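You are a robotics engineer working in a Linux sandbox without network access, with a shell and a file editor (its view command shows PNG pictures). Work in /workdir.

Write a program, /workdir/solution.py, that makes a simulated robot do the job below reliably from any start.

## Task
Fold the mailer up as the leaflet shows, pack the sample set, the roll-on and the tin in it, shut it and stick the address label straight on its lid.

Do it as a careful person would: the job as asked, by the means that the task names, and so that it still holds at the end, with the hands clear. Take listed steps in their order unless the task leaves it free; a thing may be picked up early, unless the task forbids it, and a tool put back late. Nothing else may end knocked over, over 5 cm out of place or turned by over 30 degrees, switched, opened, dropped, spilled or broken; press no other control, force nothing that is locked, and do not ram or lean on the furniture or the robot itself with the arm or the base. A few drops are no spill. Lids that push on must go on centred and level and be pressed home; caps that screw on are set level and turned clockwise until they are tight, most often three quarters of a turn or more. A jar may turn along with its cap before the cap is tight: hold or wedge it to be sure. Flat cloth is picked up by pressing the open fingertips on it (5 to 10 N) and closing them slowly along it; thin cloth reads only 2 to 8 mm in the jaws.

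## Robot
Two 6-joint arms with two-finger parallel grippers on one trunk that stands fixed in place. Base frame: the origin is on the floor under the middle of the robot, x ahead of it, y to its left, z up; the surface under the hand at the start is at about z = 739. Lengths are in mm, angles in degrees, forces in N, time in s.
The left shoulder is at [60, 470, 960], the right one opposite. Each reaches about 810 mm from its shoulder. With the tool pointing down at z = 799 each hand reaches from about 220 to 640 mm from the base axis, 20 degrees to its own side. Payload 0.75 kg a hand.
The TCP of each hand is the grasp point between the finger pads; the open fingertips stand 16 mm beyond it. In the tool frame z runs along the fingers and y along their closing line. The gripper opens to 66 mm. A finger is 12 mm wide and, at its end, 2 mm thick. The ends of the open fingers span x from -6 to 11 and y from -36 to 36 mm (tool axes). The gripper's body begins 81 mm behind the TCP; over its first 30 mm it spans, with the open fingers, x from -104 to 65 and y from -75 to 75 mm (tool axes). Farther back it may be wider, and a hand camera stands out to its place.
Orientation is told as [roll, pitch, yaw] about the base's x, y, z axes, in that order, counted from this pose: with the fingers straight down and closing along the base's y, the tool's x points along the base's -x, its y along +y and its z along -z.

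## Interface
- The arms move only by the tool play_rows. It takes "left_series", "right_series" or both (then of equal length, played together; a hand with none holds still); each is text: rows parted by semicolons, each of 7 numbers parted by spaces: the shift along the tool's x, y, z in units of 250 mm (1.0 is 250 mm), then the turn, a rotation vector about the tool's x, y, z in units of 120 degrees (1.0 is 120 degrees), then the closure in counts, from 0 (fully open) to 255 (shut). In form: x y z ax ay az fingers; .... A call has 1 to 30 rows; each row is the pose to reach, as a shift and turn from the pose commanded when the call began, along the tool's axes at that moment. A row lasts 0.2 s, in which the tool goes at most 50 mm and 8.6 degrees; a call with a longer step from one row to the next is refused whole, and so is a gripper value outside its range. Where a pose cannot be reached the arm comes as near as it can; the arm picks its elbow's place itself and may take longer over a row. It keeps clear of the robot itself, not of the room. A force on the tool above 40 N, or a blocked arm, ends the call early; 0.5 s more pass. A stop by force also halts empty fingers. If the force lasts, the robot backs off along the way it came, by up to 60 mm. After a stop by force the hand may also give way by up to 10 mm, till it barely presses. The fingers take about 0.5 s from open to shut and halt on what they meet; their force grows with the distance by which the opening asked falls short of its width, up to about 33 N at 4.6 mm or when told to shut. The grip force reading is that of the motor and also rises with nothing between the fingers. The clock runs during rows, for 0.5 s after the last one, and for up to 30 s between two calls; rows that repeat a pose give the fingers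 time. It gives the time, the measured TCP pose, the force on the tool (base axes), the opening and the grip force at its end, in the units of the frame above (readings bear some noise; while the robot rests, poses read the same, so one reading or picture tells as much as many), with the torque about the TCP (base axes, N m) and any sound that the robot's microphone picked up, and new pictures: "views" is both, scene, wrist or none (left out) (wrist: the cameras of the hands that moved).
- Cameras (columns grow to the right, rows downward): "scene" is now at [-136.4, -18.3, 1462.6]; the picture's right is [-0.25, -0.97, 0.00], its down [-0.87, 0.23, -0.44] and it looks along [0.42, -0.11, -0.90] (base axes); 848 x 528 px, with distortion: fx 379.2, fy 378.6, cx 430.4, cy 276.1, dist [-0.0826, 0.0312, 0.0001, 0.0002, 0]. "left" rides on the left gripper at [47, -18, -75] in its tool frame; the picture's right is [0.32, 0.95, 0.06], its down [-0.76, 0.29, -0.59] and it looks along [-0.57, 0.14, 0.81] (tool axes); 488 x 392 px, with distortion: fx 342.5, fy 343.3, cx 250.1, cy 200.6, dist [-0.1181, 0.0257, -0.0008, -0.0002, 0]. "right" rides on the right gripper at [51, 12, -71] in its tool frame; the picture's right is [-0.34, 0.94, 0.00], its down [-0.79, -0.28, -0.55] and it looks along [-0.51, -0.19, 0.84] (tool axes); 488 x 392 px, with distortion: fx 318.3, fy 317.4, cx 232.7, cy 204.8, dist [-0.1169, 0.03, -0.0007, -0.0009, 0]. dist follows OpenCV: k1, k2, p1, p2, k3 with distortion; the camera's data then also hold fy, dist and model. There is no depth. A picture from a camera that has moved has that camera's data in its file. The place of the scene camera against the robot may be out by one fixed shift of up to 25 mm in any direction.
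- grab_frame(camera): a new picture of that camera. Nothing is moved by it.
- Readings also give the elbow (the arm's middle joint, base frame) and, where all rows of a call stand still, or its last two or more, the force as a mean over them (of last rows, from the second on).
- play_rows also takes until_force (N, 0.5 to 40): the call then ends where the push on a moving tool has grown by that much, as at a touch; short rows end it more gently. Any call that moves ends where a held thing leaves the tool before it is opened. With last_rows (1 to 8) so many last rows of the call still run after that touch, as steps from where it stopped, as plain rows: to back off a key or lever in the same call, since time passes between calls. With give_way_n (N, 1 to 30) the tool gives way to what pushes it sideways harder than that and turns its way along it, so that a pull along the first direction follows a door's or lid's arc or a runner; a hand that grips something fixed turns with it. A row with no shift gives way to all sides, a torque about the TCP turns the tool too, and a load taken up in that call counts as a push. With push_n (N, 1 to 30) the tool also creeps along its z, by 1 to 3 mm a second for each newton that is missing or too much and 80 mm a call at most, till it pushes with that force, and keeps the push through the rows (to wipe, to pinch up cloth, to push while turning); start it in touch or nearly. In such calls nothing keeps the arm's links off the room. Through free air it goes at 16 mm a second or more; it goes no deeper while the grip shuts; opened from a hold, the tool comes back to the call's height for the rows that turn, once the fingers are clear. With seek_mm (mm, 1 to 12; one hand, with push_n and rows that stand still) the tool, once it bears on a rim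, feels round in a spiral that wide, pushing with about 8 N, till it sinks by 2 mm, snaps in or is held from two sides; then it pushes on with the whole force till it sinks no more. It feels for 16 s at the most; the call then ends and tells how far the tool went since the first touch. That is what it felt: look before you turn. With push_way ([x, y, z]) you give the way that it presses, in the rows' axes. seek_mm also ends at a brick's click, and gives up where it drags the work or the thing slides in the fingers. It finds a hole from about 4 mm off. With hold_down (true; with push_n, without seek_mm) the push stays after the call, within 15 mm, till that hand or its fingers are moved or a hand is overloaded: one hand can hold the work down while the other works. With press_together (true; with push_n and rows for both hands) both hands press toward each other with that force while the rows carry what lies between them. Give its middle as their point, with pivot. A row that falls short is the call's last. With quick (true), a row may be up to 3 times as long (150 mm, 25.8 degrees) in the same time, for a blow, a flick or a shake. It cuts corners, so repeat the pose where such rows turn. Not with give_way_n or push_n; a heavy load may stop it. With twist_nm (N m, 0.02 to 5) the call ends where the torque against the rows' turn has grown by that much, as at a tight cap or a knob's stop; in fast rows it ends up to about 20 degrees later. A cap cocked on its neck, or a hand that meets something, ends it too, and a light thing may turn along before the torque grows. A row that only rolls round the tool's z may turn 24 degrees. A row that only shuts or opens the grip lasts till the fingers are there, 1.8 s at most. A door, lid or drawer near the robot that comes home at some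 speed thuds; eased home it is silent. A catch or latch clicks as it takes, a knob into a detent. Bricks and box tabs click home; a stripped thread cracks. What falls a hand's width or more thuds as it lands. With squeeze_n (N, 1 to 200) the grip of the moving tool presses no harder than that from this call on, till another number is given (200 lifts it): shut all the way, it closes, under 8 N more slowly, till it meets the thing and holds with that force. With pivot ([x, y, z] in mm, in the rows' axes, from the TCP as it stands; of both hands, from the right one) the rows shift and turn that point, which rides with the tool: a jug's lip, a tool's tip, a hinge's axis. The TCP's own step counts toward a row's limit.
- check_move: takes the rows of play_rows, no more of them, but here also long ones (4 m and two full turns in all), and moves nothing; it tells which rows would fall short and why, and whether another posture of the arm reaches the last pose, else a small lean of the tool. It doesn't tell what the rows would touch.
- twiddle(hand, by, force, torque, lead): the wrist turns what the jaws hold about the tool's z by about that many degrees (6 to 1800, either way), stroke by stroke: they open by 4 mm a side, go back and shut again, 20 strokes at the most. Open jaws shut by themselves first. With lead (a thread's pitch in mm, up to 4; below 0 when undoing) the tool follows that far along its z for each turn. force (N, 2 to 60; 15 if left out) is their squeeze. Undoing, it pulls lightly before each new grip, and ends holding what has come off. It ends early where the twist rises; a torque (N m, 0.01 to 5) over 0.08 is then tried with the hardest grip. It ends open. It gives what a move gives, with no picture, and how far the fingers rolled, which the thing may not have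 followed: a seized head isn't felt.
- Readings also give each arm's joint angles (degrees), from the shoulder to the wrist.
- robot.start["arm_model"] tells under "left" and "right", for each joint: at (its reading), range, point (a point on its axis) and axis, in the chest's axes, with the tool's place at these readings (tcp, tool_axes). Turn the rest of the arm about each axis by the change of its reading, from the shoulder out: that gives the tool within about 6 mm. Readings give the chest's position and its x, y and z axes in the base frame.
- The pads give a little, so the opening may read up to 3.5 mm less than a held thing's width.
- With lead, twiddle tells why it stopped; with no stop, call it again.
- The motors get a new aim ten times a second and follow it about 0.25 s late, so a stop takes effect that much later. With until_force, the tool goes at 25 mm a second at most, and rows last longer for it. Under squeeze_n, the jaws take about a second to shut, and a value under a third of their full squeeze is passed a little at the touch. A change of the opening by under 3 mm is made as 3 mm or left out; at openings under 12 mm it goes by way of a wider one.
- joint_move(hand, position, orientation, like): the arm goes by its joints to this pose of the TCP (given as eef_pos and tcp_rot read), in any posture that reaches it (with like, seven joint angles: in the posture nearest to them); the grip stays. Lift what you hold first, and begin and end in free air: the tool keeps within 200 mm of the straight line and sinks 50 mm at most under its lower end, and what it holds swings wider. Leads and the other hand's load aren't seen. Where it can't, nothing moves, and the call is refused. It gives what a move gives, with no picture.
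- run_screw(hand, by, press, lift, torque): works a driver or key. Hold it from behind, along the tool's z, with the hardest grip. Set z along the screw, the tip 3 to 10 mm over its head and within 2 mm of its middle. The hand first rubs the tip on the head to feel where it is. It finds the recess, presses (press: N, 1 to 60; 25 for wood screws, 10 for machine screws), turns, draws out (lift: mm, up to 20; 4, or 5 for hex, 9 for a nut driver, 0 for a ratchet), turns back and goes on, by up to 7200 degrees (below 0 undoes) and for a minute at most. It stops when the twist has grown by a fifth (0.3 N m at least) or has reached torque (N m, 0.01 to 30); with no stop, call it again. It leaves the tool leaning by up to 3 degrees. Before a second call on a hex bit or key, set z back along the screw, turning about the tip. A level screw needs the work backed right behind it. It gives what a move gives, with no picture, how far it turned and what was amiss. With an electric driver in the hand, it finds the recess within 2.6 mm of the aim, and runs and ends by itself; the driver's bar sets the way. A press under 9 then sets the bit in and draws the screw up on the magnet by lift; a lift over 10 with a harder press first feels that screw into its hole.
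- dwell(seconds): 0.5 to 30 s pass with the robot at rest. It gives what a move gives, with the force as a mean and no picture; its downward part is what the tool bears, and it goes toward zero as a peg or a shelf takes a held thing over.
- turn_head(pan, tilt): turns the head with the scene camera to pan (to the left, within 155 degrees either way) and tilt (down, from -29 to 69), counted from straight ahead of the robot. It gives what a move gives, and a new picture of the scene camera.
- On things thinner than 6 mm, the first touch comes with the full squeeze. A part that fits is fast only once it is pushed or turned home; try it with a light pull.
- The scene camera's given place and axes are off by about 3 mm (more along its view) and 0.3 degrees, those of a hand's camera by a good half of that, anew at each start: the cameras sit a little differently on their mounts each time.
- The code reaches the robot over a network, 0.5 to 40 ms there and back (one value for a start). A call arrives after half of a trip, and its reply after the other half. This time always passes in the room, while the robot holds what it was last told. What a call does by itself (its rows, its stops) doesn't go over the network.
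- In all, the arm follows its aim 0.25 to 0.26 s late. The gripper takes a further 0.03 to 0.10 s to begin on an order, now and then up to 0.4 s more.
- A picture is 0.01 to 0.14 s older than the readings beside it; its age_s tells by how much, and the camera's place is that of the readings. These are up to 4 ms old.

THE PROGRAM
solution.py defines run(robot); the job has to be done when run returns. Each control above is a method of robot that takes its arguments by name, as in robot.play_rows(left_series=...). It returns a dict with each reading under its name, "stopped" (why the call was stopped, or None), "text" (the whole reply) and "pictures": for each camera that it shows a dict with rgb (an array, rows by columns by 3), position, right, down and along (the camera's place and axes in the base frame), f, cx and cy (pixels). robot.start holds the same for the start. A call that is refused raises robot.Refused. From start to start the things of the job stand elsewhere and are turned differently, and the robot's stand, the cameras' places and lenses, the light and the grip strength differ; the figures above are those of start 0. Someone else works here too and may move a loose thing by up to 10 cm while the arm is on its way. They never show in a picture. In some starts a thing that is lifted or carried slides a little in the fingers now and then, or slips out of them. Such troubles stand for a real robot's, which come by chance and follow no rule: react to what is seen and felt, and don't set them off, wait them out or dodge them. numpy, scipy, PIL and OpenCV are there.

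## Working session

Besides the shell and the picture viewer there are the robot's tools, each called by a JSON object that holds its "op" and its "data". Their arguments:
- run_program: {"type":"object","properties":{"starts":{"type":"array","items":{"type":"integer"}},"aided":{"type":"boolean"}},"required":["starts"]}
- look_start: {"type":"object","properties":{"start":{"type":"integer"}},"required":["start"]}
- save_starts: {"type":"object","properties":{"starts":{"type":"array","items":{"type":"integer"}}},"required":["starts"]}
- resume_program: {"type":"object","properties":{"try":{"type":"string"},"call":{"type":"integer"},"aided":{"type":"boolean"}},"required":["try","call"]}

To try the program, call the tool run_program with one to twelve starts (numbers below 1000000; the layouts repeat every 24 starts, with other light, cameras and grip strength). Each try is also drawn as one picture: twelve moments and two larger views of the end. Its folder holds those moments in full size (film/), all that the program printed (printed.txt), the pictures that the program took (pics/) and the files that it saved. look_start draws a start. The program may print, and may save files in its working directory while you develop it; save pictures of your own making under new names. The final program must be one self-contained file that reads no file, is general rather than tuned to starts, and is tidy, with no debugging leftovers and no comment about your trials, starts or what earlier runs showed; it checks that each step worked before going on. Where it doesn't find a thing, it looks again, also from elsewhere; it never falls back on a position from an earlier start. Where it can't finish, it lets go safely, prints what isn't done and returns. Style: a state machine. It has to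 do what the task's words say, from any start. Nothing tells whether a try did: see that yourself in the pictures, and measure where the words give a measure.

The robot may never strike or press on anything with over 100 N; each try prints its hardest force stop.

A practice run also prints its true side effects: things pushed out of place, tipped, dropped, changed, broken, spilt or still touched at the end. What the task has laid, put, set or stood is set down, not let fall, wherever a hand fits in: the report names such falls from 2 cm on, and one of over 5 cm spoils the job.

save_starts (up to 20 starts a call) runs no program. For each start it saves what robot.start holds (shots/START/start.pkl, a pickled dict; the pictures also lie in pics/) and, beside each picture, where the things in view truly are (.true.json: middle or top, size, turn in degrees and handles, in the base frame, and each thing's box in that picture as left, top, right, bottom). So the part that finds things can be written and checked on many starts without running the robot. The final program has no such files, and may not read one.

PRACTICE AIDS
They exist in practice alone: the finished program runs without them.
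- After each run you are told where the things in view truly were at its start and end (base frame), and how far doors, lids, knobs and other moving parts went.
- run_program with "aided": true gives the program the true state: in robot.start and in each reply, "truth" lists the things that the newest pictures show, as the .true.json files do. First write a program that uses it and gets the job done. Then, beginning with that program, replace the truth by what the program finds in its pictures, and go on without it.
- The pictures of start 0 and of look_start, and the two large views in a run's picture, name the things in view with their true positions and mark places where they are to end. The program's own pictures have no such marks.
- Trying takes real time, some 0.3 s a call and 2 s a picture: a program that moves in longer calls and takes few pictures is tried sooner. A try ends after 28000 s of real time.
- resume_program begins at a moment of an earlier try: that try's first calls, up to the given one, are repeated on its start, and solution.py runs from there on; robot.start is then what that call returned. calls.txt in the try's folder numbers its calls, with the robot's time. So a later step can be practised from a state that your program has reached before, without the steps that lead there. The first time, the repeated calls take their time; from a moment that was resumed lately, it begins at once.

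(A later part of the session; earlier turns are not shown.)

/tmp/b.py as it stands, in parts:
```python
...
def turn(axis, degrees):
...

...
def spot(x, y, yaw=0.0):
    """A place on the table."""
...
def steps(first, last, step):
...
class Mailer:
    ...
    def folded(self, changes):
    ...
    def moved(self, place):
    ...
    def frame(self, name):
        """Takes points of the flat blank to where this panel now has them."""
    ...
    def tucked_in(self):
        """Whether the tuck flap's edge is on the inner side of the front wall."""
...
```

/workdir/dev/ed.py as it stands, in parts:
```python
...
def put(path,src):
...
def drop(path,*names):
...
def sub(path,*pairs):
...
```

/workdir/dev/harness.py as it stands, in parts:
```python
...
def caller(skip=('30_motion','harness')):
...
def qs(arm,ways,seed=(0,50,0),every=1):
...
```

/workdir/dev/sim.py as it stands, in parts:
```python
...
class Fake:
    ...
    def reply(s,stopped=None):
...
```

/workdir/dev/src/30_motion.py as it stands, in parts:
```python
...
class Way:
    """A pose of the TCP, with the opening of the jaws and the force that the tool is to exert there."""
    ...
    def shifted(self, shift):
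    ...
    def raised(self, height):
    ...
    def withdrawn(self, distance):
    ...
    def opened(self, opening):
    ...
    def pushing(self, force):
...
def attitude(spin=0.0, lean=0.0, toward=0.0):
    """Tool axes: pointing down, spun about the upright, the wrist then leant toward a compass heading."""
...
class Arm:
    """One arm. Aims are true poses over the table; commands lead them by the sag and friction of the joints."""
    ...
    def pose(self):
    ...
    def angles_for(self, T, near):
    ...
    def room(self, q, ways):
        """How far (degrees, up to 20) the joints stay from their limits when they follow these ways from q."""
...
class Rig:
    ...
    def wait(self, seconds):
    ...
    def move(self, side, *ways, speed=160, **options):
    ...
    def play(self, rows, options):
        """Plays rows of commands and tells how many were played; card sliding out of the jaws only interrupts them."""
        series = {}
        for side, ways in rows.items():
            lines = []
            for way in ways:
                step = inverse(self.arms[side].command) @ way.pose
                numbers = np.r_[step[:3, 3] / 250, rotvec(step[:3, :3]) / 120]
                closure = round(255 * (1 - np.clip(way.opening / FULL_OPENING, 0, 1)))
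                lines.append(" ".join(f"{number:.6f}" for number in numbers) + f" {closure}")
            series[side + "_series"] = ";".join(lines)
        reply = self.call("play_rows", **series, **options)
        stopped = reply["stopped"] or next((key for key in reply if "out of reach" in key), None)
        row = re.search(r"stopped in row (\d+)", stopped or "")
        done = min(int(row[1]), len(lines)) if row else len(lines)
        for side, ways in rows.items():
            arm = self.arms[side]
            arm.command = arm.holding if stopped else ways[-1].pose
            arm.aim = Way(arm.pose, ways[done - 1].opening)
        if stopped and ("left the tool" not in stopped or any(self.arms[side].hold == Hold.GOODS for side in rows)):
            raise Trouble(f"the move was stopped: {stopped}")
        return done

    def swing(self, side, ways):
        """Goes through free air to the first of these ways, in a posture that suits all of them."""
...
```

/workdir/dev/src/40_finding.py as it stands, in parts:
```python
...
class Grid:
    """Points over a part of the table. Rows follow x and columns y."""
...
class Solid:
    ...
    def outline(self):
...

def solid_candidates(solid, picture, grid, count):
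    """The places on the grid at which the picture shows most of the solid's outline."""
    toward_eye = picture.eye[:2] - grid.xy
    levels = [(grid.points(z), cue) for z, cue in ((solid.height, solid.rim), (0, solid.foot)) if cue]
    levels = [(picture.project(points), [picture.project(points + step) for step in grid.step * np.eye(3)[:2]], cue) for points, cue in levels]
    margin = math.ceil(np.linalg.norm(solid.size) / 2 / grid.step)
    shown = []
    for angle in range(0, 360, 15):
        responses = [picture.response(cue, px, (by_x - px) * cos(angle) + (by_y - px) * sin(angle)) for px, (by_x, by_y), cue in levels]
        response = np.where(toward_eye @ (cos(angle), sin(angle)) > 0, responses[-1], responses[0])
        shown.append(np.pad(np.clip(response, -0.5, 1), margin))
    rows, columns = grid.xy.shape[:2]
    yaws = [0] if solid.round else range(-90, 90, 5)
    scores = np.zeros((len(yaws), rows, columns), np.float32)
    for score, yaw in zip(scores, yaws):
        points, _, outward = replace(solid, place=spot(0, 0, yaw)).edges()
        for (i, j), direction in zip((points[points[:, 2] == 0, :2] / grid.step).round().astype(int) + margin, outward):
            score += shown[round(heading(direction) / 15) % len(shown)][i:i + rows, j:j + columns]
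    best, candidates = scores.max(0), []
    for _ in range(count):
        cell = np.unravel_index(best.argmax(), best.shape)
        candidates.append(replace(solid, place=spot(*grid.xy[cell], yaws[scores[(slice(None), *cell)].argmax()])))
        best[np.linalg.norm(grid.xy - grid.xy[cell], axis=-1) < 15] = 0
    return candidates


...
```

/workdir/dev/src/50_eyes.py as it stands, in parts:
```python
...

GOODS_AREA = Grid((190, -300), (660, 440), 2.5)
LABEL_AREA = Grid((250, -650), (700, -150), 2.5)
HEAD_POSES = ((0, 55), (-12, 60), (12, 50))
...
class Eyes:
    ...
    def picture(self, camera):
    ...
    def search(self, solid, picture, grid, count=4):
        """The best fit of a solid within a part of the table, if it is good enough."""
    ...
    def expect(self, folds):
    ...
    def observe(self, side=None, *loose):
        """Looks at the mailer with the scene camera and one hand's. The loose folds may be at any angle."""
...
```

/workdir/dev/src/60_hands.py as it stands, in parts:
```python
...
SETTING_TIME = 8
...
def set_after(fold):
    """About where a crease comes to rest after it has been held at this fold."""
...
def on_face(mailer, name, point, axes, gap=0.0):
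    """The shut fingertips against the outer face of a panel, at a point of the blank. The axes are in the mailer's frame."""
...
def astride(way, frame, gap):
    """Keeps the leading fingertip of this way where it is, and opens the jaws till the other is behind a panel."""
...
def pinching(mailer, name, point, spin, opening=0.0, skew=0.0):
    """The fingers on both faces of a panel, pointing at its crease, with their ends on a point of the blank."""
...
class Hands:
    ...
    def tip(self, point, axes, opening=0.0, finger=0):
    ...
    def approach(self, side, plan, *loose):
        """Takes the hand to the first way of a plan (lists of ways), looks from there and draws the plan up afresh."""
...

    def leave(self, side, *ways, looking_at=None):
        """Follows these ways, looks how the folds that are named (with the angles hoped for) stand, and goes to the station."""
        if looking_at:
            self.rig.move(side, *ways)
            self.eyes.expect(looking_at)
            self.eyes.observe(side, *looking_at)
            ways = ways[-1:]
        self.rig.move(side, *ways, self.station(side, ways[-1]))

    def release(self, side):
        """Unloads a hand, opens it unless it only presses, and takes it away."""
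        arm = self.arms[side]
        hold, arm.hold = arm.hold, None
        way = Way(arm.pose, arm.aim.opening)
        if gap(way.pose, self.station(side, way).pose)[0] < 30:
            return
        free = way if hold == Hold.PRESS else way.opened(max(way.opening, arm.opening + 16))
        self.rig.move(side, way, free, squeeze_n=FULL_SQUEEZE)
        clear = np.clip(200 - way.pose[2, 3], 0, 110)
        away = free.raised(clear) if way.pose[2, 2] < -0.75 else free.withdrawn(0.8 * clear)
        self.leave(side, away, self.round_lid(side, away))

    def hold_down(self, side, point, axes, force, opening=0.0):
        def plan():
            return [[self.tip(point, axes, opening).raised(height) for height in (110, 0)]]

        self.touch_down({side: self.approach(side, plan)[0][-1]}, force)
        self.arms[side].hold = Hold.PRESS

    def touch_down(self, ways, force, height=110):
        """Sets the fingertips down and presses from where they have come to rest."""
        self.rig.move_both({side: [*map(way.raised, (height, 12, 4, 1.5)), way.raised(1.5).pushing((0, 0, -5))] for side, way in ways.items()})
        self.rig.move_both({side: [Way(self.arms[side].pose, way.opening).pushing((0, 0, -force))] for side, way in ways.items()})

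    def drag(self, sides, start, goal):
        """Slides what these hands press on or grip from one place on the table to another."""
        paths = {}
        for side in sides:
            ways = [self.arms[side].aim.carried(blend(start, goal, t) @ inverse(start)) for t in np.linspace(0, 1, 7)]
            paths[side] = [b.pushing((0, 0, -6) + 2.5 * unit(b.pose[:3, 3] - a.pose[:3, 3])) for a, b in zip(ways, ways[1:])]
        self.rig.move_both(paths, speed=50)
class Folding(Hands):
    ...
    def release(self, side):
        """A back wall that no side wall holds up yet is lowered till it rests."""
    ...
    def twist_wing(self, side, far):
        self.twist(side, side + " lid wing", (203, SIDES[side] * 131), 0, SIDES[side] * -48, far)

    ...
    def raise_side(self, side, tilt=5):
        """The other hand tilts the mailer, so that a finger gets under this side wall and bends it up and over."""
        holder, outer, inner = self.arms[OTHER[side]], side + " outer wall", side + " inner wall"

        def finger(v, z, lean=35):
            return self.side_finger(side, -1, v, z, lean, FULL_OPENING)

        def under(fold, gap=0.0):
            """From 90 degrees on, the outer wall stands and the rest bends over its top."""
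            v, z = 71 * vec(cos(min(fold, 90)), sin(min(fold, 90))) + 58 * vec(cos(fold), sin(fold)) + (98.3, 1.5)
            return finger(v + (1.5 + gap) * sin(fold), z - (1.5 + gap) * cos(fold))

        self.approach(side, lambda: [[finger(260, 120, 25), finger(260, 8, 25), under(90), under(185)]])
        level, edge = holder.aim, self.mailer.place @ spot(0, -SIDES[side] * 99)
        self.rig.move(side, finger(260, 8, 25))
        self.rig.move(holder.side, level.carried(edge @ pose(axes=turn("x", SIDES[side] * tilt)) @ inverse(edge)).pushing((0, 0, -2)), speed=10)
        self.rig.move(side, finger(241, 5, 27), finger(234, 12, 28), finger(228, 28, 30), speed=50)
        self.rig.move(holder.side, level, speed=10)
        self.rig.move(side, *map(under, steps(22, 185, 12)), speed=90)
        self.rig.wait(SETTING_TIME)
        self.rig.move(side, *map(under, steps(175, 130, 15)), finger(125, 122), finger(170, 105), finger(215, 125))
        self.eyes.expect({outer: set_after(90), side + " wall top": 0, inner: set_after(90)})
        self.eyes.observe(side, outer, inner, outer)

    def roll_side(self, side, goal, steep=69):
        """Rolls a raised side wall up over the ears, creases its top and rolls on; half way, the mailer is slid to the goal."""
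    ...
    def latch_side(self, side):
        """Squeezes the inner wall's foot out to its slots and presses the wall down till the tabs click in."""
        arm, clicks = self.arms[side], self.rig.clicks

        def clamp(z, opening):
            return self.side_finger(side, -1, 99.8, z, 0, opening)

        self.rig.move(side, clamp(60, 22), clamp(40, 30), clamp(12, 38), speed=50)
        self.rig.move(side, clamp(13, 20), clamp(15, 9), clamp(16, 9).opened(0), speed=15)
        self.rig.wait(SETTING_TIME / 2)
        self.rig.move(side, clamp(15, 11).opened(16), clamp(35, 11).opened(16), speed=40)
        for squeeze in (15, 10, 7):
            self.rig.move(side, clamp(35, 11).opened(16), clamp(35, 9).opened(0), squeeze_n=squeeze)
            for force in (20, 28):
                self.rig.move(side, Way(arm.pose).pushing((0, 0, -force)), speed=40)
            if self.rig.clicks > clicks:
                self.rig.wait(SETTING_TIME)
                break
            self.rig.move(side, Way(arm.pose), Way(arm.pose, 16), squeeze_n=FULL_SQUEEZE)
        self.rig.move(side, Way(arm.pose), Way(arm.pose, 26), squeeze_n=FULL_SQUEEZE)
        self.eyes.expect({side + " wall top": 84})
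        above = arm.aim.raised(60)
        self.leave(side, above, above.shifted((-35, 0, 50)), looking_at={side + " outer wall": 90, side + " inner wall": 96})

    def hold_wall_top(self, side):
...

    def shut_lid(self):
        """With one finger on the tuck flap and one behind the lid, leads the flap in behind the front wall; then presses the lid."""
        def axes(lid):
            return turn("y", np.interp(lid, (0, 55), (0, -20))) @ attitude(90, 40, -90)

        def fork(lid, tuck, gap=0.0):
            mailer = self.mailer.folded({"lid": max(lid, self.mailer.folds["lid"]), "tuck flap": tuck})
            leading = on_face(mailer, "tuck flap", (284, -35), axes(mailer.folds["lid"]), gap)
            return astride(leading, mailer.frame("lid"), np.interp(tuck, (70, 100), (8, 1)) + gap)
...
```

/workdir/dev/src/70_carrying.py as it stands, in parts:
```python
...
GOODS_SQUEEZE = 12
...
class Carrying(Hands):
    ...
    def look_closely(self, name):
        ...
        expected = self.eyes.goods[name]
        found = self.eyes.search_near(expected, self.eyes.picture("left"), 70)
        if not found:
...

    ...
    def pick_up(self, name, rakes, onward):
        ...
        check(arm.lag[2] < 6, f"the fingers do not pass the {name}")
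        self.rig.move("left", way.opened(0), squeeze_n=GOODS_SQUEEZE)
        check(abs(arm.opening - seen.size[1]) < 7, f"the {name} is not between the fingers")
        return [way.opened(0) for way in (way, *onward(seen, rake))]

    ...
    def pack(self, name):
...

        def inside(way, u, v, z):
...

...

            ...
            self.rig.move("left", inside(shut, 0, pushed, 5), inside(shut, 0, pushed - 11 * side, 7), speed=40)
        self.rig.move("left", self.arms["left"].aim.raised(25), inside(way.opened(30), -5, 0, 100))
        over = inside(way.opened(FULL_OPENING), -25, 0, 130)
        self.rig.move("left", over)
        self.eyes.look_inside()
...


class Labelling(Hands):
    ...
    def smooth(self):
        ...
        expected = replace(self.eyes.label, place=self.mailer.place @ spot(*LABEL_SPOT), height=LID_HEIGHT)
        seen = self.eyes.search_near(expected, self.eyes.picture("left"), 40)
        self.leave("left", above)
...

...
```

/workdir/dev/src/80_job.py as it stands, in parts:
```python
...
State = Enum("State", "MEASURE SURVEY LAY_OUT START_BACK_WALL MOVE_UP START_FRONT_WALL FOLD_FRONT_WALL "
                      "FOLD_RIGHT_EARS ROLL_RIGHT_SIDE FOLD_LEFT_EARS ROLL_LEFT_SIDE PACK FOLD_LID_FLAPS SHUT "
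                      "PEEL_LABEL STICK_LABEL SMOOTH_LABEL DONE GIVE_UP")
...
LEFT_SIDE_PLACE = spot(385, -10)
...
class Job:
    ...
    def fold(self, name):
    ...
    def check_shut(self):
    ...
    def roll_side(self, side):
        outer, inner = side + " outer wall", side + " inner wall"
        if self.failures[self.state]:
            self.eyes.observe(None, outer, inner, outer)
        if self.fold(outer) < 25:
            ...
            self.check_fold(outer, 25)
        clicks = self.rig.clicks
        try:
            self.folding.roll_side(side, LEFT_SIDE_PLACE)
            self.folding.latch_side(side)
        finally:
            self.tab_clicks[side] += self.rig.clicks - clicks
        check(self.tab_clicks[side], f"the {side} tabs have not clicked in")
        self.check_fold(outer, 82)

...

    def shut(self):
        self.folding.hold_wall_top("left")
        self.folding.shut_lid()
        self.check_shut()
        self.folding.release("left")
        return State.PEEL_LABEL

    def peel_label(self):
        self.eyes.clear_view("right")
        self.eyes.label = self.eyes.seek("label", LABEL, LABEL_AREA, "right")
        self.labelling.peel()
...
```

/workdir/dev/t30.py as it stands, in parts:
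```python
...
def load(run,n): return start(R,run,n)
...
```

```bash
cd /workdir/dev && ./show 059_start1 110 124 150; ./show 059_start5 128 142 150 | tail -9;  ./show 059_start3 120 134 150 | tail -9; echo; ./show 059_start3 421 552 160 | grep -v 'pack:19\|come_over'
```

```text
  110 137s park:177  [L lag 1,0,1 F 5,-2,0 o66]
## 110 137s LAY_OUT 
# 111 lay_out:90 (310 -32 y-2)  ERR 0,0,0 
# 112_scene sample set 
# 112_scene sample set (529 308 y-55) ERR 3,-2,-1
# 112_scene roll-on (388 291 y-90) ERR 3,0,-1
# 112_scene tin (229 224 y0) ERR 2,1,0
  113 140s come_over:96  q 22,-5,120,35,55,93
  114 141s come_over:97  [L lag 0,0,-3 F 0,0,2 o66]
# 116_left roll-on (388 291 y-90) ERR 3,0,-1
  117 143s pick_up:142  [L lag -1,-1,-1 F -4,1,1 o45]
  118 144s pick_up:143  [L lag 0,0,-1 F -4,1,3 o45]
  119 145s pick_up:145  [L lag 0,0,-1 F -4,2,2 o36]LAY_OUT: the roll-on is not between the fingers
#! recover
  120 146s release:100  [L lag 1,-1,0 F -2,1,3 o52]
  121 148s release:103  [L lag 1,1,2 F 0,0,-4 o52]
  122 149s release:100  [R lag 0,0,0 F -4,0,-2 o66]
  123 152s release:103  [R lag 0,3,1 F -5,-2,-1 o66]
## 123 152s LAY_OUT 
# 124 lay_out:90 (310 -32 y-2)  ERR 0,0,0 
  136 174s pick_up:143 tin(380,301,8 y-110 t0) [L lag -2,0,-2 F 2,1,2 o66]
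  137 176s pick_up:145  [L lag -3,1,-2 F -2,0,2 o36]LAY_OUT: the tin is not between the fingers
#! recover
  138 177s release:100  [L lag -7,-1,-1 F -7,7,14 o50]
  139 179s release:103  [L lag 2,1,-1 F -5,2,-3 o52]
  140 180s release:100  [R lag 0,0,0 F -4,-1,-1 o66]
  141 182s release:103  [R lag 1,0,1 F -4,-4,-1 o66]
## 141 182s LAY_OUT 
# 142 lay_out:90 (308 10 y30)  ERR 0,0,0 
  128 165s pick_up:143 tin(469,192,8 y38 t0) [L lag 0,-1,0 F -3,2,2 o66]
  129 168s pick_up:145  [L lag 0,-1,0 F -1,1,2 o36]LAY_OUT: the tin is not between the fingers
#! recover
  130 169s release:100  [L lag -1,-1,-1 F -3,3,2 o52]
  131 171s release:103  [L lag 0,0,1 F 0,1,-2 o52]
  132 172s release:100  [R lag 0,0,1 F -4,0,-2 o66]
  133 174s release:103  [R lag 0,0,1 F -4,-2,-2 o66]
## 133 174s LAY_OUT 
# 134 lay_out:90 (298 -94 y-20)  ERR 0,0,0 

  421 723s latch_side:434  [L lag -4,-5,-1 F 4,-3,0 o26]
## 421 723s PACK 
  422 724s release:100 (387 -16 y1) [R lag 8,8,24 F -1,-1,-4 o18]
  423 727s release:103  [R lag 5,-4,14 F 0,0,-3 o18]
# 425_scene sample set 
# 425_scene sample set (587 200 y-86) ERR -1,0,4
# 425_scene roll-on (528 187 y-90) ERR 0,1,0
# 425_scene tin 
# 425_scene tin 
# 429_left roll-on (528 186 y-90) ERR 0,0,0
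  430 738s pick_up:142  [L lag 0,1,1 F 8,-5,-3 o47]
  431 739s pick_up:143  [L lag 0,2,-1 F -1,0,2 o47]
  432 741s pick_up:145 roll(528,185,8 y90 t0) [L lag 0,2,-3 F 0,0,5 o30]
  433 742s carry:155 roll(530,183,44 y90 t1) [L lag 2,0,3 F 1,0,-3 o30]
  434 743s carry:155 roll(529,257,122 y90 t0) [L lag 0,2,1 F 7,-4,-1 o30]
  435 746s carry:155 roll(366,243,114 y1 t1) [L lag 0,0,0 F 4,-3,-2 o30]
  436 749s carry:155 roll(375,7,112 y0 t1) [L lag -2,-1,-1 F -4,7,0 o30]
  437 750s carry:155 roll(387,8,98 y1 t0) [L lag 1,0,-1 F -4,7,0 o30]
  438 752s carry:155 roll(387,10,20 y1 t0) [L lag 2,2,-2 F 0,0,2 o30]
  439 752s carry:155 roll(387,11,10 y1 t0) [L lag 2,2,-2 F 0,2,3 o30]
  440 753s carry:165  [L lag 1,1,-2 F -2,4,1 o38]
  441 755s pack:209  [L lag -2,2,-2 F -3,5,2 o0]
  442 757s pack:210 (387 -10 y1) roll(388,41,10 y-1 t0) [L lag 0,0,0 F -3,6,2 o0]
  443 759s pack:211  [L lag -1,-1,0 F -4,9,0 o30]
  444 760s pack:213  [L lag -2,-1,1 F 5,-9,-2 o66]
# 447 pack:214 (387 -10 y1) riw:99 ERR 1,1,0 riw-13
# 449_left roll-on 
  450 765s pack:215  [L lag 0,1,1 F 3,-3,0 o66]
## 450 765s PACK 
# 452_scene sample set 
# 452_scene sample set 
# 452_scene tin 
# 452_scene tin 
  455 778s touch_down:114 samp(587,201,8 y-90 t0) [L lag -1,0,-1 F -2,0,8 o0]
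  456 779s touch_down:115  [L lag 0,0,0 F 4,-3,12 o0]
  457 782s drag:123 (384 -10 y3) bw:90 llw:2 samp(509,168,8 y-91 t0) roll(383,40,10 y1 t0) [L lag -4,-1,0 F 6,-2,2 o0]
  458 785s draw_nearer:125  [L lag 0,0,0 F 4,-3,-1 o0]
# 459_scene sample set (509 169 y-90) ERR 0,1,1PACK: the sample set is still out of grasp
#! recover
## 459 785s PACK 
# 461_scene sample set 
# 461_scene sample set (509 169 y-90) ERR 0,1,1
# 461_scene tin 
# 461_scene tin 
  464 794s touch_down:114  [L lag -2,1,-3 F 1,-1,11 o0]
  465 795s touch_down:115  [L lag 0,0,0 F 0,-1,10 o0]
  466 796s drag:123 samp(507,204,8 y-90 t0) [L lag 1,6,0 F 6,-6,0 o0]
  467 799s draw_nearer:125 samp(506,205,8 y-91 t0) [L lag 0,0,0 F 4,-2,1 o0]
# 468_scene sample set (505 204 y88) ERR 0,0,-1
# 472_left sample set (505 206 y-90) ERR -1,1,1
  473 806s pick_up:142  [L lag 2,0,5 F 6,-4,-1 o66]
  474 807s pick_up:143  [L lag -2,2,-3 F -4,3,4 o66]
  475 808s pick_up:145 samp(505,204,8 y-90 t0) [L lag 0,2,-2 F -4,2,1 o52]
  476 809s carry:155 samp(507,201,42 y-91 t1) [L lag 1,-1,2 F 0,-1,-4 o51]
  477 810s carry:155 samp(507,260,122 y-91 t0) [L lag 1,2,1 F 6,-4,-2 o51]
  478 814s carry:155 samp(353,248,114 y-177 t1) [L lag 0,0,0 F 4,-3,-3 o51]
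  479 817s carry:155 samp(373,-37,112 y-177 t0) [L lag -2,-1,-1 F -5,9,-1 o51]
  480 817s carry:155 samp(385,-35,98 y-177 t1) [L lag 2,0,0 F -6,10,0 o51]
  481 820s carry:155 samp(385,-33,20 y-177 t0) [L lag 2,2,-1 F 1,0,2 o51]
  482 820s carry:155 samp(385,-32,10 y-177 t0) [L lag 2,3,-1 F -3,5,5 o51]
  483 821s carry:165 (384 -11 y3) samp(385,-33,10 y-177 t0) roll(383,39,10 y1 t0) [L lag 2,2,-2 F 3,-6,5 o59]
  484 823s pack:209  [L lag 0,2,-1 F 1,-2,2 o0]
  485 825s pack:210 (385 -16 y3) samp(390,-61,10 y-170 t0) roll(384,35,10 y1 t0) [L lag 2,-1,3 F 6,-10,-3 o0]
  486 826s pack:211  [L lag 0,-1,4 F 5,-10,-1 o30]
  487 827s pack:213  [L lag -3,-1,2 F 4,-9,-1 o66]
# 490 pack:214 (385 -16 y3) riw:99 ERR 0,0,0 riw-13
# 492_left roll-on (375 35 y2) ERR -9,1,1
# 492_left sample set 
  493 833s pack:215  [L lag -1,2,0 F 2,-1,0 o66]
## 493 833s PACK 
# 495_scene tin 
# 495_scene tin 
  498 870s touch_down:114 (382 -27 y3) samp(387,-73,10 y-171 t0) roll(382,24,10 y0 t0) [L lag -2,0,0 F 0,1,9 o0]
  499 871s touch_down:115  [L lag -1,1,0 F 4,-3,6 o0]
  500 874s drag:123  [L lag 3,4,0 F -6,1,8 o0]
  501 878s draw_nearer:125  [L lag 0,0,0 F 4,-2,0 o0]
# 502_scene tin (586 158 y0) ERR 0,1,0PACK: the tin is still out of grasp
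#! recover
## 502 878s PACK 
# 504_scene tin (586 158 y0) ERR -1,0,0
  507 898s touch_down:114 tin(588,158,8 y-172 t0) [L lag -1,0,0 F 2,-1,10 o0]
  508 898s touch_down:115  [L lag 0,0,0 F 2,-1,10 o0]
  509 900s drag:123 tin(617,170,8 y-167 t0) [L lag 2,3,0 F -8,4,9 o0]
  510 904s draw_nearer:125  [L lag 1,-1,2 F 4,-2,0 o0]
# 511_scene tin (616 170 y0) ERR 0,0,0
# 515_left tin (617 170 y0) ERR 1,0,0
  516 912s pick_up:142  [L lag 1,2,0 F -9,5,1 o66]
  517 913s pick_up:143  [L lag 1,2,-1 F -1,1,2 o66]
  518 915s pick_up:145 tin(619,171,8 y-168 t0) [L lag 1,2,-3 F -3,2,1 o48]
  519 916s carry:155 tin(622,168,50 y-168 t1) [L lag 4,-2,10 F 11,-6,-3 o48]
  520 918s carry:155 tin(617,244,120 y-168 t0) [L lag -1,2,0 F 5,-3,-3 o48]
  521 921s carry:155 tin(357,231,114 y-166 t0) [L lag 1,0,1 F 4,-3,-2 o48]
  522 924s carry:155 tin(372,-23,112 y-166 t0) [L lag -2,-1,-1 F -4,8,0 o48]
  523 924s carry:155 tin(385,-22,98 y-166 t0) [L lag 2,0,0 F -5,8,0 o48]
  524 926s carry:155 roll(382,26,10 y0 t0) tin(384,-18,18 y-165 t0) [L lag 2,3,-2 F 0,0,2 o48]
  525 927s carry:155 samp(387,-77,10 y-171 t0) roll(382,28,10 y0 t0) tin(385,-20,12 y-166 t0) [L lag 2,2,0 F -4,8,2 o48]
  526 928s carry:165 lid:1 samp(388,-83,10 y-171 t0) roll(382,31,10 y1 t0) tin(385,-20,10 y-166 t0) [L lag 2,-1,1 F -4,9,3 o56]
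  527 929s pack:211 samp(388,-84,10 y-171 t0) tin(380,-30,108 y-166 t2) [L lag -1,-2,4 F 1,-1,-3 o48]
  528 930s pack:213 tin(379,-31,10 y-166 t0) {'heard': 'thud'} [L lag -2,-1,3 F 4,-11,-1 o66]
# 531 pack:214 (382 -27 y3) riw:99 ERR 0,0,0 riw-13
# 533_left roll-on 
# 533_left sample set 
# 533_left tin (379 -31 y0) ERR 0,0,0
  534 935s pack:215  [L lag 0,1,2 F 4,-4,0 o66]
## 534 935s FOLD_LID_FLAPS 
  535 939s hold_down:109  q 11,-4,120,-143,-63,79
  536 941s hold_down:109  [R lag 1,0,0 F -4,-4,0 o31]
# 539 hold_down:109 (382 -27 y3) riw:99 ERR 0,0,0 riw-13
  540 945s touch_down:114  [R lag 0,1,1 F 0,1,11 o31]
  541 946s touch_down:115  [R lag 0,0,0 F 3,2,20 o31]
  542 948s twist:343 tin(380,-31,10 y-166 t0) q 19,-6,126,47,51,-99
  543 949s twist:343  [L lag 0,-1,0 F -4,4,0 o32]
# 546 twist:343 (382 -27 y3) llw:1 riw:99 ERR 0,-1,0 riw-13
  547 955s twist:344 (380 -26 y4) llw:37 samp(387,-83,10 y-170 t0) roll(379,32,10 y2 t0) tin(378,-30,10 y-165 t0) {'left hand out of reach, approached as far as
#! recover
  548 956s release:100 llw:31 [L lag -2,-1,0 F 4,-3,-2 o18]
  549 958s release:103 (375 -24 y7) bw:91 samp(384,-80,10 y-167 t0) roll(368,34,10 y5 t0) tin(371,-27,10 y-161 t0) [L lag -8,-5,3 F 4,-1,-1 o18]
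## 549 958s FOLD_LID_FLAPS 
  550 960s twist:343  q 19,-7,127,48,50,-97
  551 961s twist:343 llw:14 [L lag 0,-1,0 F -4,3,0 o32]
```

```bash
cd /workdir/dev && grep -a -o "{'left hand out of reach.*" ../runs/059_start3/out.txt | cut -c1-520 | head -2; cat > t31.py <<'E'
from t30 import *
rig,J=load('059_start3',546); H=J.folding; M=J.eyes.mailer; print(rig.arms['left'].joints.range.T)
for pl in ((382,-27,3),(372,-6,0),(385,-10,0)):
    W=[pinching(M.moved(spot(*pl)).folded({'left lid wing':f}),'left lid wing',(203,131),0,0,-48) for f in (0,20,40,60,80,100,120,134)]
    qs(rig.arms['left'],W,(47,51,-99)); qs(rig.arms['left'],W,(-133,-51,81))
E
python3 t31.py; ./show 059_start1 500 545 130 | grep -a ' q \|llw'
```

```text
{'left hand out of reach, approached as far as the arm can': "row 12 (row 12: the arm can't take that pose from this posture; short by 3.0 mm and 1.0 degrees)"} [L lag 0,0,0 F 5,-2,-1 o2]FOLD_LID_FLAPS: the move was stopped: left hand out of reach, approached as far as the arm can
{'left hand out of reach, approached as far as the arm can': "row 11 (row 11: the arm can't take that pose from this posture; short by 4.0 mm and 2.0 degrees)"} [L lag 0,0,0 F 4,-1,-2 o2]FOLD_LID_FLAPS: the move was stopped: left hand out of reach, approached as far as the arm can
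[[-175. -104.    2. -175. -105. -175.]
 [ 175.   70.  178.  175.  126.  175.]]
left 33,23,102,52,38,-94  40,17,113,56,18,-79  50,15,116,-33,5,31  60,18,112,-67,23,86  67,25,100,-60,44,98  69,35,82,-52,63,105  69,48,57,-46,84,110  68,64,26,-44,103,110
left 33,23,102,-128,-42,86  40,17,113,-124,-21,101  50,15,116,-213,-8,211  60,18,112,-247,-27,266  67,25,100,-240,-47,278  69,35,82,-232,-67,285  69,48,57,-226,-88,290  68,64,26,-224,-107,290
left 31,22,104,52,42,-99  37,15,115,60,21,-88  47,12,120,12,2,-17  58,14,117,-71,19,87  65,21,107,-63,39,99  69,30,91,-54,58,106  69,42,69,-47,78,112  68,52,49,-43,93,115
left 31,22,104,-128,-45,81  37,15,115,-120,-25,93  47,12,120,-169,-6,163  58,14,117,-251,-23,267  65,21,107,-243,-43,279  69,30,91,-234,-62,286  69,42,69,-227,-81,292  68,52,49,-223,-96,295
left 30,24,100,51,43,-97  37,17,112,58,22,-86  46,14,118,17,3,-23  57,16,115,-69,18,84  64,22,105,-62,39,97  68,32,88,-54,58,105  68,44,66,-47,78,110  67,55,44,-44,94,112
left 30,24,100,-129,-46,83  37,17,112,-122,-26,94  46,14,118,-163,-7,157  57,16,115,-249,-22,264  64,22,105,-243,-42,277  68,32,88,-234,-62,285  68,44,66,-227,-82,290  67,55,44,-224,-98,292
  501 831s hold_down:109  q 12,-5,121,-142,-63,83
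  508 840s twist:343  q 15,-4,124,48,57,-103
# 512 twist:343 (381 -19 y1) llw:-0 riw:98 ERR 0,-1,0 riw+6
  513 850s twist:344 (380 -19 y1) llw:134 samp(386,-72,10 y5 t0) roll(381,-19,12 y-179 t0) tin(381,37,10 y147 t0) [L lag 3,3,3 F -
  515 861s twist:348 llw:79 tin(381,36,10 y147 t0) [L lag -1,0,0 F 3,-6,-1 o28]
# 518 twist:348 (380 -19 y1) llw:79 riw:98 ERR 1,-1,0 riw+6
  520 868s roll_in:320  q 7,4,126,-113,-73,67
# 524 roll_in:320 (380 -19 y1) llw:79 riw:98 ERR 1,-1,0 riw+6
  526 876s roll_in:322 llw:155 samp(385,-73,12 y5 t1) roll(381,-19,12 y-179 t1) tin(381,36,12 y147 t1) [L lag 0,-1,0 F -5,5,2 o18]
  528 886s roll_in:324 bw:90 lid:-1 llw:92 samp(385,-73,10 y5 t0) roll(381,-19,12 y-179 t0) tin(381,36,10 y147 t0) [L lag 2,2,-1 F
# 531 roll_in:324 (380 -19 y1) llw:92 riw:98 ERR 1,-1,0 riw+6
  533 892s hold_down:109  q 18,-5,123,-140,-58,87
  542 906s twist:343  q 9,-4,124,45,64,-105
```

```bash
cd /workdir/dev && cat > e_.py <<'E'
from ed import *
g='60_hands.py'
put(g,'''    def leave(self, side, *ways, looking_at=None):
        """Follows these ways, looks how the folds that are named (with the angles hoped for) stand, and goes to the station."""
        arm, station = self.arms[side], self.station(side, ways[-1])
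        self.rig.move(side, *ways)
        if looking_at:
            self.eyes.expect(looking_at)
            self.eyes.observe(side, *looking_at)
        if arm.room(arm.q, [arm.aim, station]) > 0:
            self.rig.move(side, station)
        else:
            self.rig.swing(side, [station])

    def side_finger(self, side, finger, v, z, lean, opening):
        """A fingertip (the inner one +1, the outer one -1) at a side wall, the jaws closing across the wall.

        The tool is never quite upright, which would take the forearm's roll to its limit."""
        s, short = SIDES[side], max(0, self.arms[side].offsets[3] + 0.5)
        rake = np.interp(v, (100, 200), (0, 6)) + np.interp(lean, (0, 25), (-11 - 0.8 * short, 0))
        return self.tip((-35, s * v, z), attitude(180, max(lean, short / 2), s * 90) @ turn("y", rake), opening, s * finger)

    def lid_axes(self, fold):
        return turn("y", np.interp(fold, (0, 55), (0, -20))) @ attitude(90, 40, -90)

    def on_lid(self, fold):
        way = on_face(self.mailer.folded({"lid": fold}), "lid", (208, -35), self.lid_axes(fold))
        return Way(way.pose @ pose((0, FULL_OPENING / 2, 0)), FULL_OPENING)

    def tuck_in(self):
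        """With one finger on the tuck flap and one behind the lid, leads the flap in behind the front wall."""
        def fork(lid, tuck, gap=0.0):
            mailer = self.mailer.folded({"lid": lid, "tuck flap": tuck})
            leading = on_face(mailer, "tuck flap", (284, -35), self.lid_axes(lid), gap)
            return astride(leading, mailer.frame("lid"), np.interp(tuck, (70, 100), (8, 1)) + gap)

        def plan():
            lid, tuck = self.mailer.folds["lid"], self.mailer.folds["tuck flap"]
            keys = np.array([(lid, tuck), (np.clip(lid, 25, 46), max(tuck, 80)), (45, 104), (51, 121), (61, 121), (67, 108)])
            above = fork(lid, tuck, 10)
            return ([above.withdrawn(60).shifted((0, -80, 0)), above.withdrawn(50), above],
                    [fork(*(a + (b - a) * t)) for a, b in zip(keys, keys[1:]) for t in (1 / 3, 2 / 3, 1)], [self.on_lid(92)])

        near, lead, _ = self.approach("right", plan, "tuck flap")
        self.rig.move("right", *near)
        self.rig.move("right", *lead, self.on_lid(69), self.on_lid(72), speed=60)

    def press_lid(self):
        if gap(self.arms["right"].pose, self.on_lid(72).pose)[0] > 30:
            self.approach("right", lambda: [[self.on_lid(72).raised(60), self.on_lid(92)]])
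        level = 181 - self.mailer.folds["back wall"]
        self.rig.move("right", *map(self.on_lid, steps(72, level, 5)), self.on_lid(level).pushing((0, 0, -6)), speed=60)
        self.rig.wait(SETTING_TIME)
        self.eyes.expect({"left lid wing": 90, "right lid wing": 90})
        self.leave("right", self.on_lid(level).raised(80), looking_at={"lid": 91, "tuck flap": 89})
''')
drop(g,'shut_lid')
sub(g,'''        clear = np.clip(200 - way.pose[2, 3], 0, 110)
        away = free.raised(clear) if way.pose[2, 2] < -0.75 else free.withdrawn(0.8 * clear)
''','''        clear = np.clip(200 - way.pose[2, 3], 0, 110)
        away = free.raised(clear) if way.pose[2, 2] < -0.85 else free.withdrawn(0.8 * clear)
''','SIDES[side] * -48, far','SIDES[side] * -60, far',
'''holder, outer, inner = self.arms[OTHER[side]], side + " outer wall", side + " inner wall"''','''holder, outer, top = self.arms[OTHER[side]], side + " outer wall", side + " wall top"''',
'''{outer: set_after(90), side + " wall top": 0, inner: set_after(90)})
        self.eyes.observe(side, outer, inner, outer)''','''{outer: set_after(90), top: 35, side + " inner wall": 15})
        self.eyes.observe(side, outer, top, outer)''',
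'''{side + " wall top": 84})''','''{side + " wall top": 81, side + " inner wall": 99})''',
'''{side + " outer wall": 90, side + " inner wall": 96}''','''{side + " outer wall": 90}''')
f='80_job.py'
put(f,'''    def shut(self):
        self.eyes.observe(None, "lid", "tuck flap", "lid")
        if self.fold("lid") < 66 or not self.eyes.mailer.tucked_in():
            self.folding.hold_wall_top("left")
            self.folding.tuck_in()
            self.folding.release("left")
        self.folding.press_lid()
        self.check_shut()
        return State.PEEL_LABEL
''')
sub(f,'''outer, inner = side + " outer wall", side + " inner wall"''','''outer = side + " outer wall"''','observe(None, outer, inner, outer)','observe(None, outer, side + " wall top", outer)',
'''        clicks = self.rig.clicks
        try:
            self.folding.roll_side(side, LEFT_SIDE_PLACE)
            self.folding.latch_side(side)
        finally:
            self.tab_clicks[side] += self.rig.clicks - clicks
''','''        if self.fold(outer) < 82 or not self.tab_clicks[side]:
            clicks = self.rig.clicks
            try:
                self.folding.roll_side(side, LEFT_SIDE_PLACE)
                self.folding.latch_side(side)
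            finally:
                self.tab_clicks[side] += self.rig.clicks - clicks
''')
c='70_carrying.py'
sub(c,'''squeeze_n=GOODS_SQUEEZE)
''','''squeeze_n=GOODS_SQUEEZE)
        self.rig.wait(1)
''','''self.rig.move("left", self.arms["left"].aim.raised(25), inside(way.opened(30), -5, 0, 100))
        over = inside(way.opened(FULL_OPENING), -25, 0, 130)
        self.rig.move("left", over)''','''up, over = self.arms["left"].aim.raised(25), inside(way.opened(FULL_OPENING), -25, 0, 130)
        self.rig.move("left", up, inside(way.opened(up.opening), -5, 0, 100), over)''')
sub('40_finding.py','''def solid_candidates(solid, picture, grid, count):
    """The places on the grid at which the picture shows most of the solid's outline."""
''','''def solid_candidates(solid, picture, middles, count):
    """The places on a grid at which the picture shows most of the solid's outline."""
    margin = math.ceil(np.linalg.norm(solid.size) / 2 / middles.step)
    grid = Grid(middles.low - margin * middles.step, middles.xy[-1, -1] + (margin + 0.5) * middles.step, middles.step)
''','''    margin = math.ceil(np.linalg.norm(solid.size) / 2 / grid.step)
''','','np.pad(np.clip(response, -0.5, 1), margin)','np.clip(response, -0.5, 1)','rows, columns = grid.xy.shape','rows, columns = middles.xy.shape',
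'spot(*grid.xy[cell], yaws','spot(*middles.xy[cell], yaws','grid.xy - grid.xy[cell]','middles.xy - middles.xy[cell]')
sub('50_eyes.py','Grid((190, -300), (660, 440), 2.5)','Grid((200, -280), (680, 440), 2.5)','Grid((250, -650), (700, -150), 2.5)','Grid((270, -620), (670, -170), 2.5)')
sub(c,'self.eyes.picture("left"), 70)','self.eyes.picture("left"), 40)')
sub('30_motion.py','''        stopped = reply["stopped"] or next((key for key in reply if "out of reach" in key), None)
        row = re.search(r"stopped in row (\\d+)", stopped or "")
''','''        stopped = reply["stopped"] or next((f"{key}: {text}" for key, text in reply.items() if "out of reach" in key), "")
        row = re.search(r"stopped in row (\\d+)", stopped)
''')
E
python3 e_.py; cat >> harness.py <<'E'
_c=Arm.commands
def commands(s,ways):
    q=s.q; Q=[]
    for w in ways: q=s.angles_for(w.pose,q)[0]; Q.append(q)
    Q=np.array([s.q]+Q); lo,hi=s.joints.range.T; room=np.minimum(Q-lo,hi-Q).min(0); jump=abs(np.diff(Q,axis=0)).max()
    if room.min()<4 or jump>35: print('\n#! %s %s room j%d %.0f jump %.0f'%(s.side,caller(),room.argmin()+1,room.min(),jump),end='')
    return _c(s,ways)
Arm.commands=commands
E
python3 l1.py "k=8,place=(375,-6,0),folds=F(**B),items=dict(s=(375,-55,0),t=(375,45,0),r=(375,-5,0))" "J.eyes.goods={}; go('FOLD_LID_FLAPS','PEEL_LABEL')" | grep -v '|   \[\||   q' | cut -c1-170; grep -a -h "547\b" ../runs/059_start3/calls.txt | cut -c1-300 | head -3
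```

```text
## 0 0s FOLD_LID_FLAPS 
  3 7s touch_down:117  | R.f-:rwt=14 R.f+:rwt=6  [R lag -1,-1,-2 F 0,-1,17 o30]
  7 18s twist:347 (374 -5 y0) bw:89 lid:1 tf:-2 llw:133 | R.f+:rwt=20 L.f+:llw=53 L.f-:llw=53 L.rail:tf=4  [L lag 1,1,-1 F 0,2,2 o3]
  8 26s twist:348  | R.f-:rwt=7 
  9 29s twist:351 bw:91 lid:0 tf:0 llw:79 | L.rail:tf=2 R.f-:rwt=12  [L lag 0,0,1 F 0,0,0 o28]
  14 39s roll_in:325 lid:1 llw:155 | L.f-:llw=3 L.f+:lid=5  [L lag 0,0,-1 F 0,2,0 o20]
  15 47s roll_in:326  | L.f+:lid=2 L.f-:llw=2 
  16 48s roll_in:327 lid:0 llw:94 | L.f-:llw=1  [L lag 0,0,0 F 0,0,0 o58]
  20 55s touch_down:117  | L.f+:lwt=11 L.f-:lwt=10  [L lag -1,1,-2 F -4,3,9 o30]
  21 55s touch_down:118  | L.f-:lwt=20  [L lag 0,0,0 F 6,-1,26 o30]
  22 56s release:103 (381 -4 y0) | R.f+:rwt=13  [R lag 0,0,1 F 0,0,0 o30]
  23 58s release:106 (382 -4 y0) | L.f+:lwt=4  [R lag 0,0,0 F 0,0,0 o30]
  27 68s twist:347 (385 -2 y-2) bw:89 lid:1 rlw:132 | R.f+:rlw=49 R.f-:rlw=48  [R lag 0,-1,-1 F 0,-1,0 o3]
  28 76s twist:348 (384 -2 y-2) lid:2 | L.f-:lwt=18 R.f+:rlw=35 
  29 78s twist:351 bw:91 lid:0 rlw:78 | L.f-:low=3  [R lag 0,0,1 F 0,0,0 o28]
  30 80s twist:351 (383 -2 y-2) | L.f-:low=6 L.f-:lwt=15  [R lag 0,0,0 F 0,0,0 o28]
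  31 83s roll_in:323  | L.f-:lwt=10  q 3,3,126,-115,-75,69
  32 84s roll_in:323 (383 -3 y-2) | L.f-:low=16  [R lag 0,0,0 F 0,0,0 o56]
  34 88s roll_in:325 (393 4 y1) lid:7 rlw:146 | L.f-:low=29 L.f-:lwt=28 R.f+:rlw=5 R.f-:lid=8 L.f+:low=3  [R lag 6,-4,-1 F 1,-3,0 o20]
  35 96s roll_in:326 lid:8 | R.f+:rlw=3 R.f-:lid=2 L.f+:low=1 
  37 100s roll_in:327 (392 4 y1) | L.f-:lwt=17 L.f-:low=5  [R lag 0,0,0 F 0,0,0 o58]
  40 107s twist:347 (393 4 y1) bw:88 lid:6 tf:97 | L.f-:low=22 R.f+:tf=47 R.f-:tf=47  [R lag 1,0,0 F -1,-4,4 o3]
  41 115s twist:348 (394 4 y1) bw:87 tf:98 | R.f+:rlw=10 
  42 118s twist:351 (393 4 y2) bw:91 lid:1 tf:55 | L.f-:lwt=12 R.f+:rlw=6  [R lag 0,0,0 F 0,0,0 o28]
  43 119s twist:351  | L.f-:lwt=8  [R lag 0,0,0 F 0,0,0 o28]
## 43 119s SHUT 
  45 123s tuck_in:467 (392 4 y2) | L.f-:low=10  [R lag 0,0,-1 F 0,0,0 o43]
  47 131s tuck_in:469 (403 8 y5) lid:73 tf:56 rlw:89 | L.f-:low=23 L.f-:lwt=23 R.f+:tf=3 R.f-:lid=3 L.f+:lwt=2  [R lag 0,0,0 F 0,0,1 o66]
  48 132s release:103 (402 8 y5) lid:74 | L.f-:lwt=3 R.f+:tf=0 R.f-:lid=1  [L lag 0,0,0 F 0,0,0 o30]
  51 136s press_lid:475 (402 8 y5) lid:87 tf:47 llw:96 | R.f-:lid=16 R.f+:tf=0  [R lag 3,0,4 F 5,2,11 o66]
  52 144s press_lid:476 (401 8 y5) tf:44 |  
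  53 146s press_lid:478 (399 6 y5) lid:51 tf:55 llw:94 | R.f+:tf=0  [R lag 0,0,1 F 0,0,0 o66]
#! recover#! recoverNot done: shutting the lid, sticking the label on

END 148s (399 6 y5) fw:91 bw:91 lid:51 tf:55 low:90 lwt:90 liw:90 lfe:90 lbe:90 llw:94 row:90 rwt:90 riw:90 rfe:90 rbe:90 rlw:89 s416,-50,3 r411,6,3 t395,62,3
 left [   3.  -14.   50. -143.  -76.  -87.] [ 65.  47. 128.  34.  90. 110.] min|j5| 26.0
 right [   1.  -15.   53. -143.  -76. -105.] [ 63.  46. 145.  56.  88. 111.] min|j5| 11.0
547 954.8 s play_rows
```

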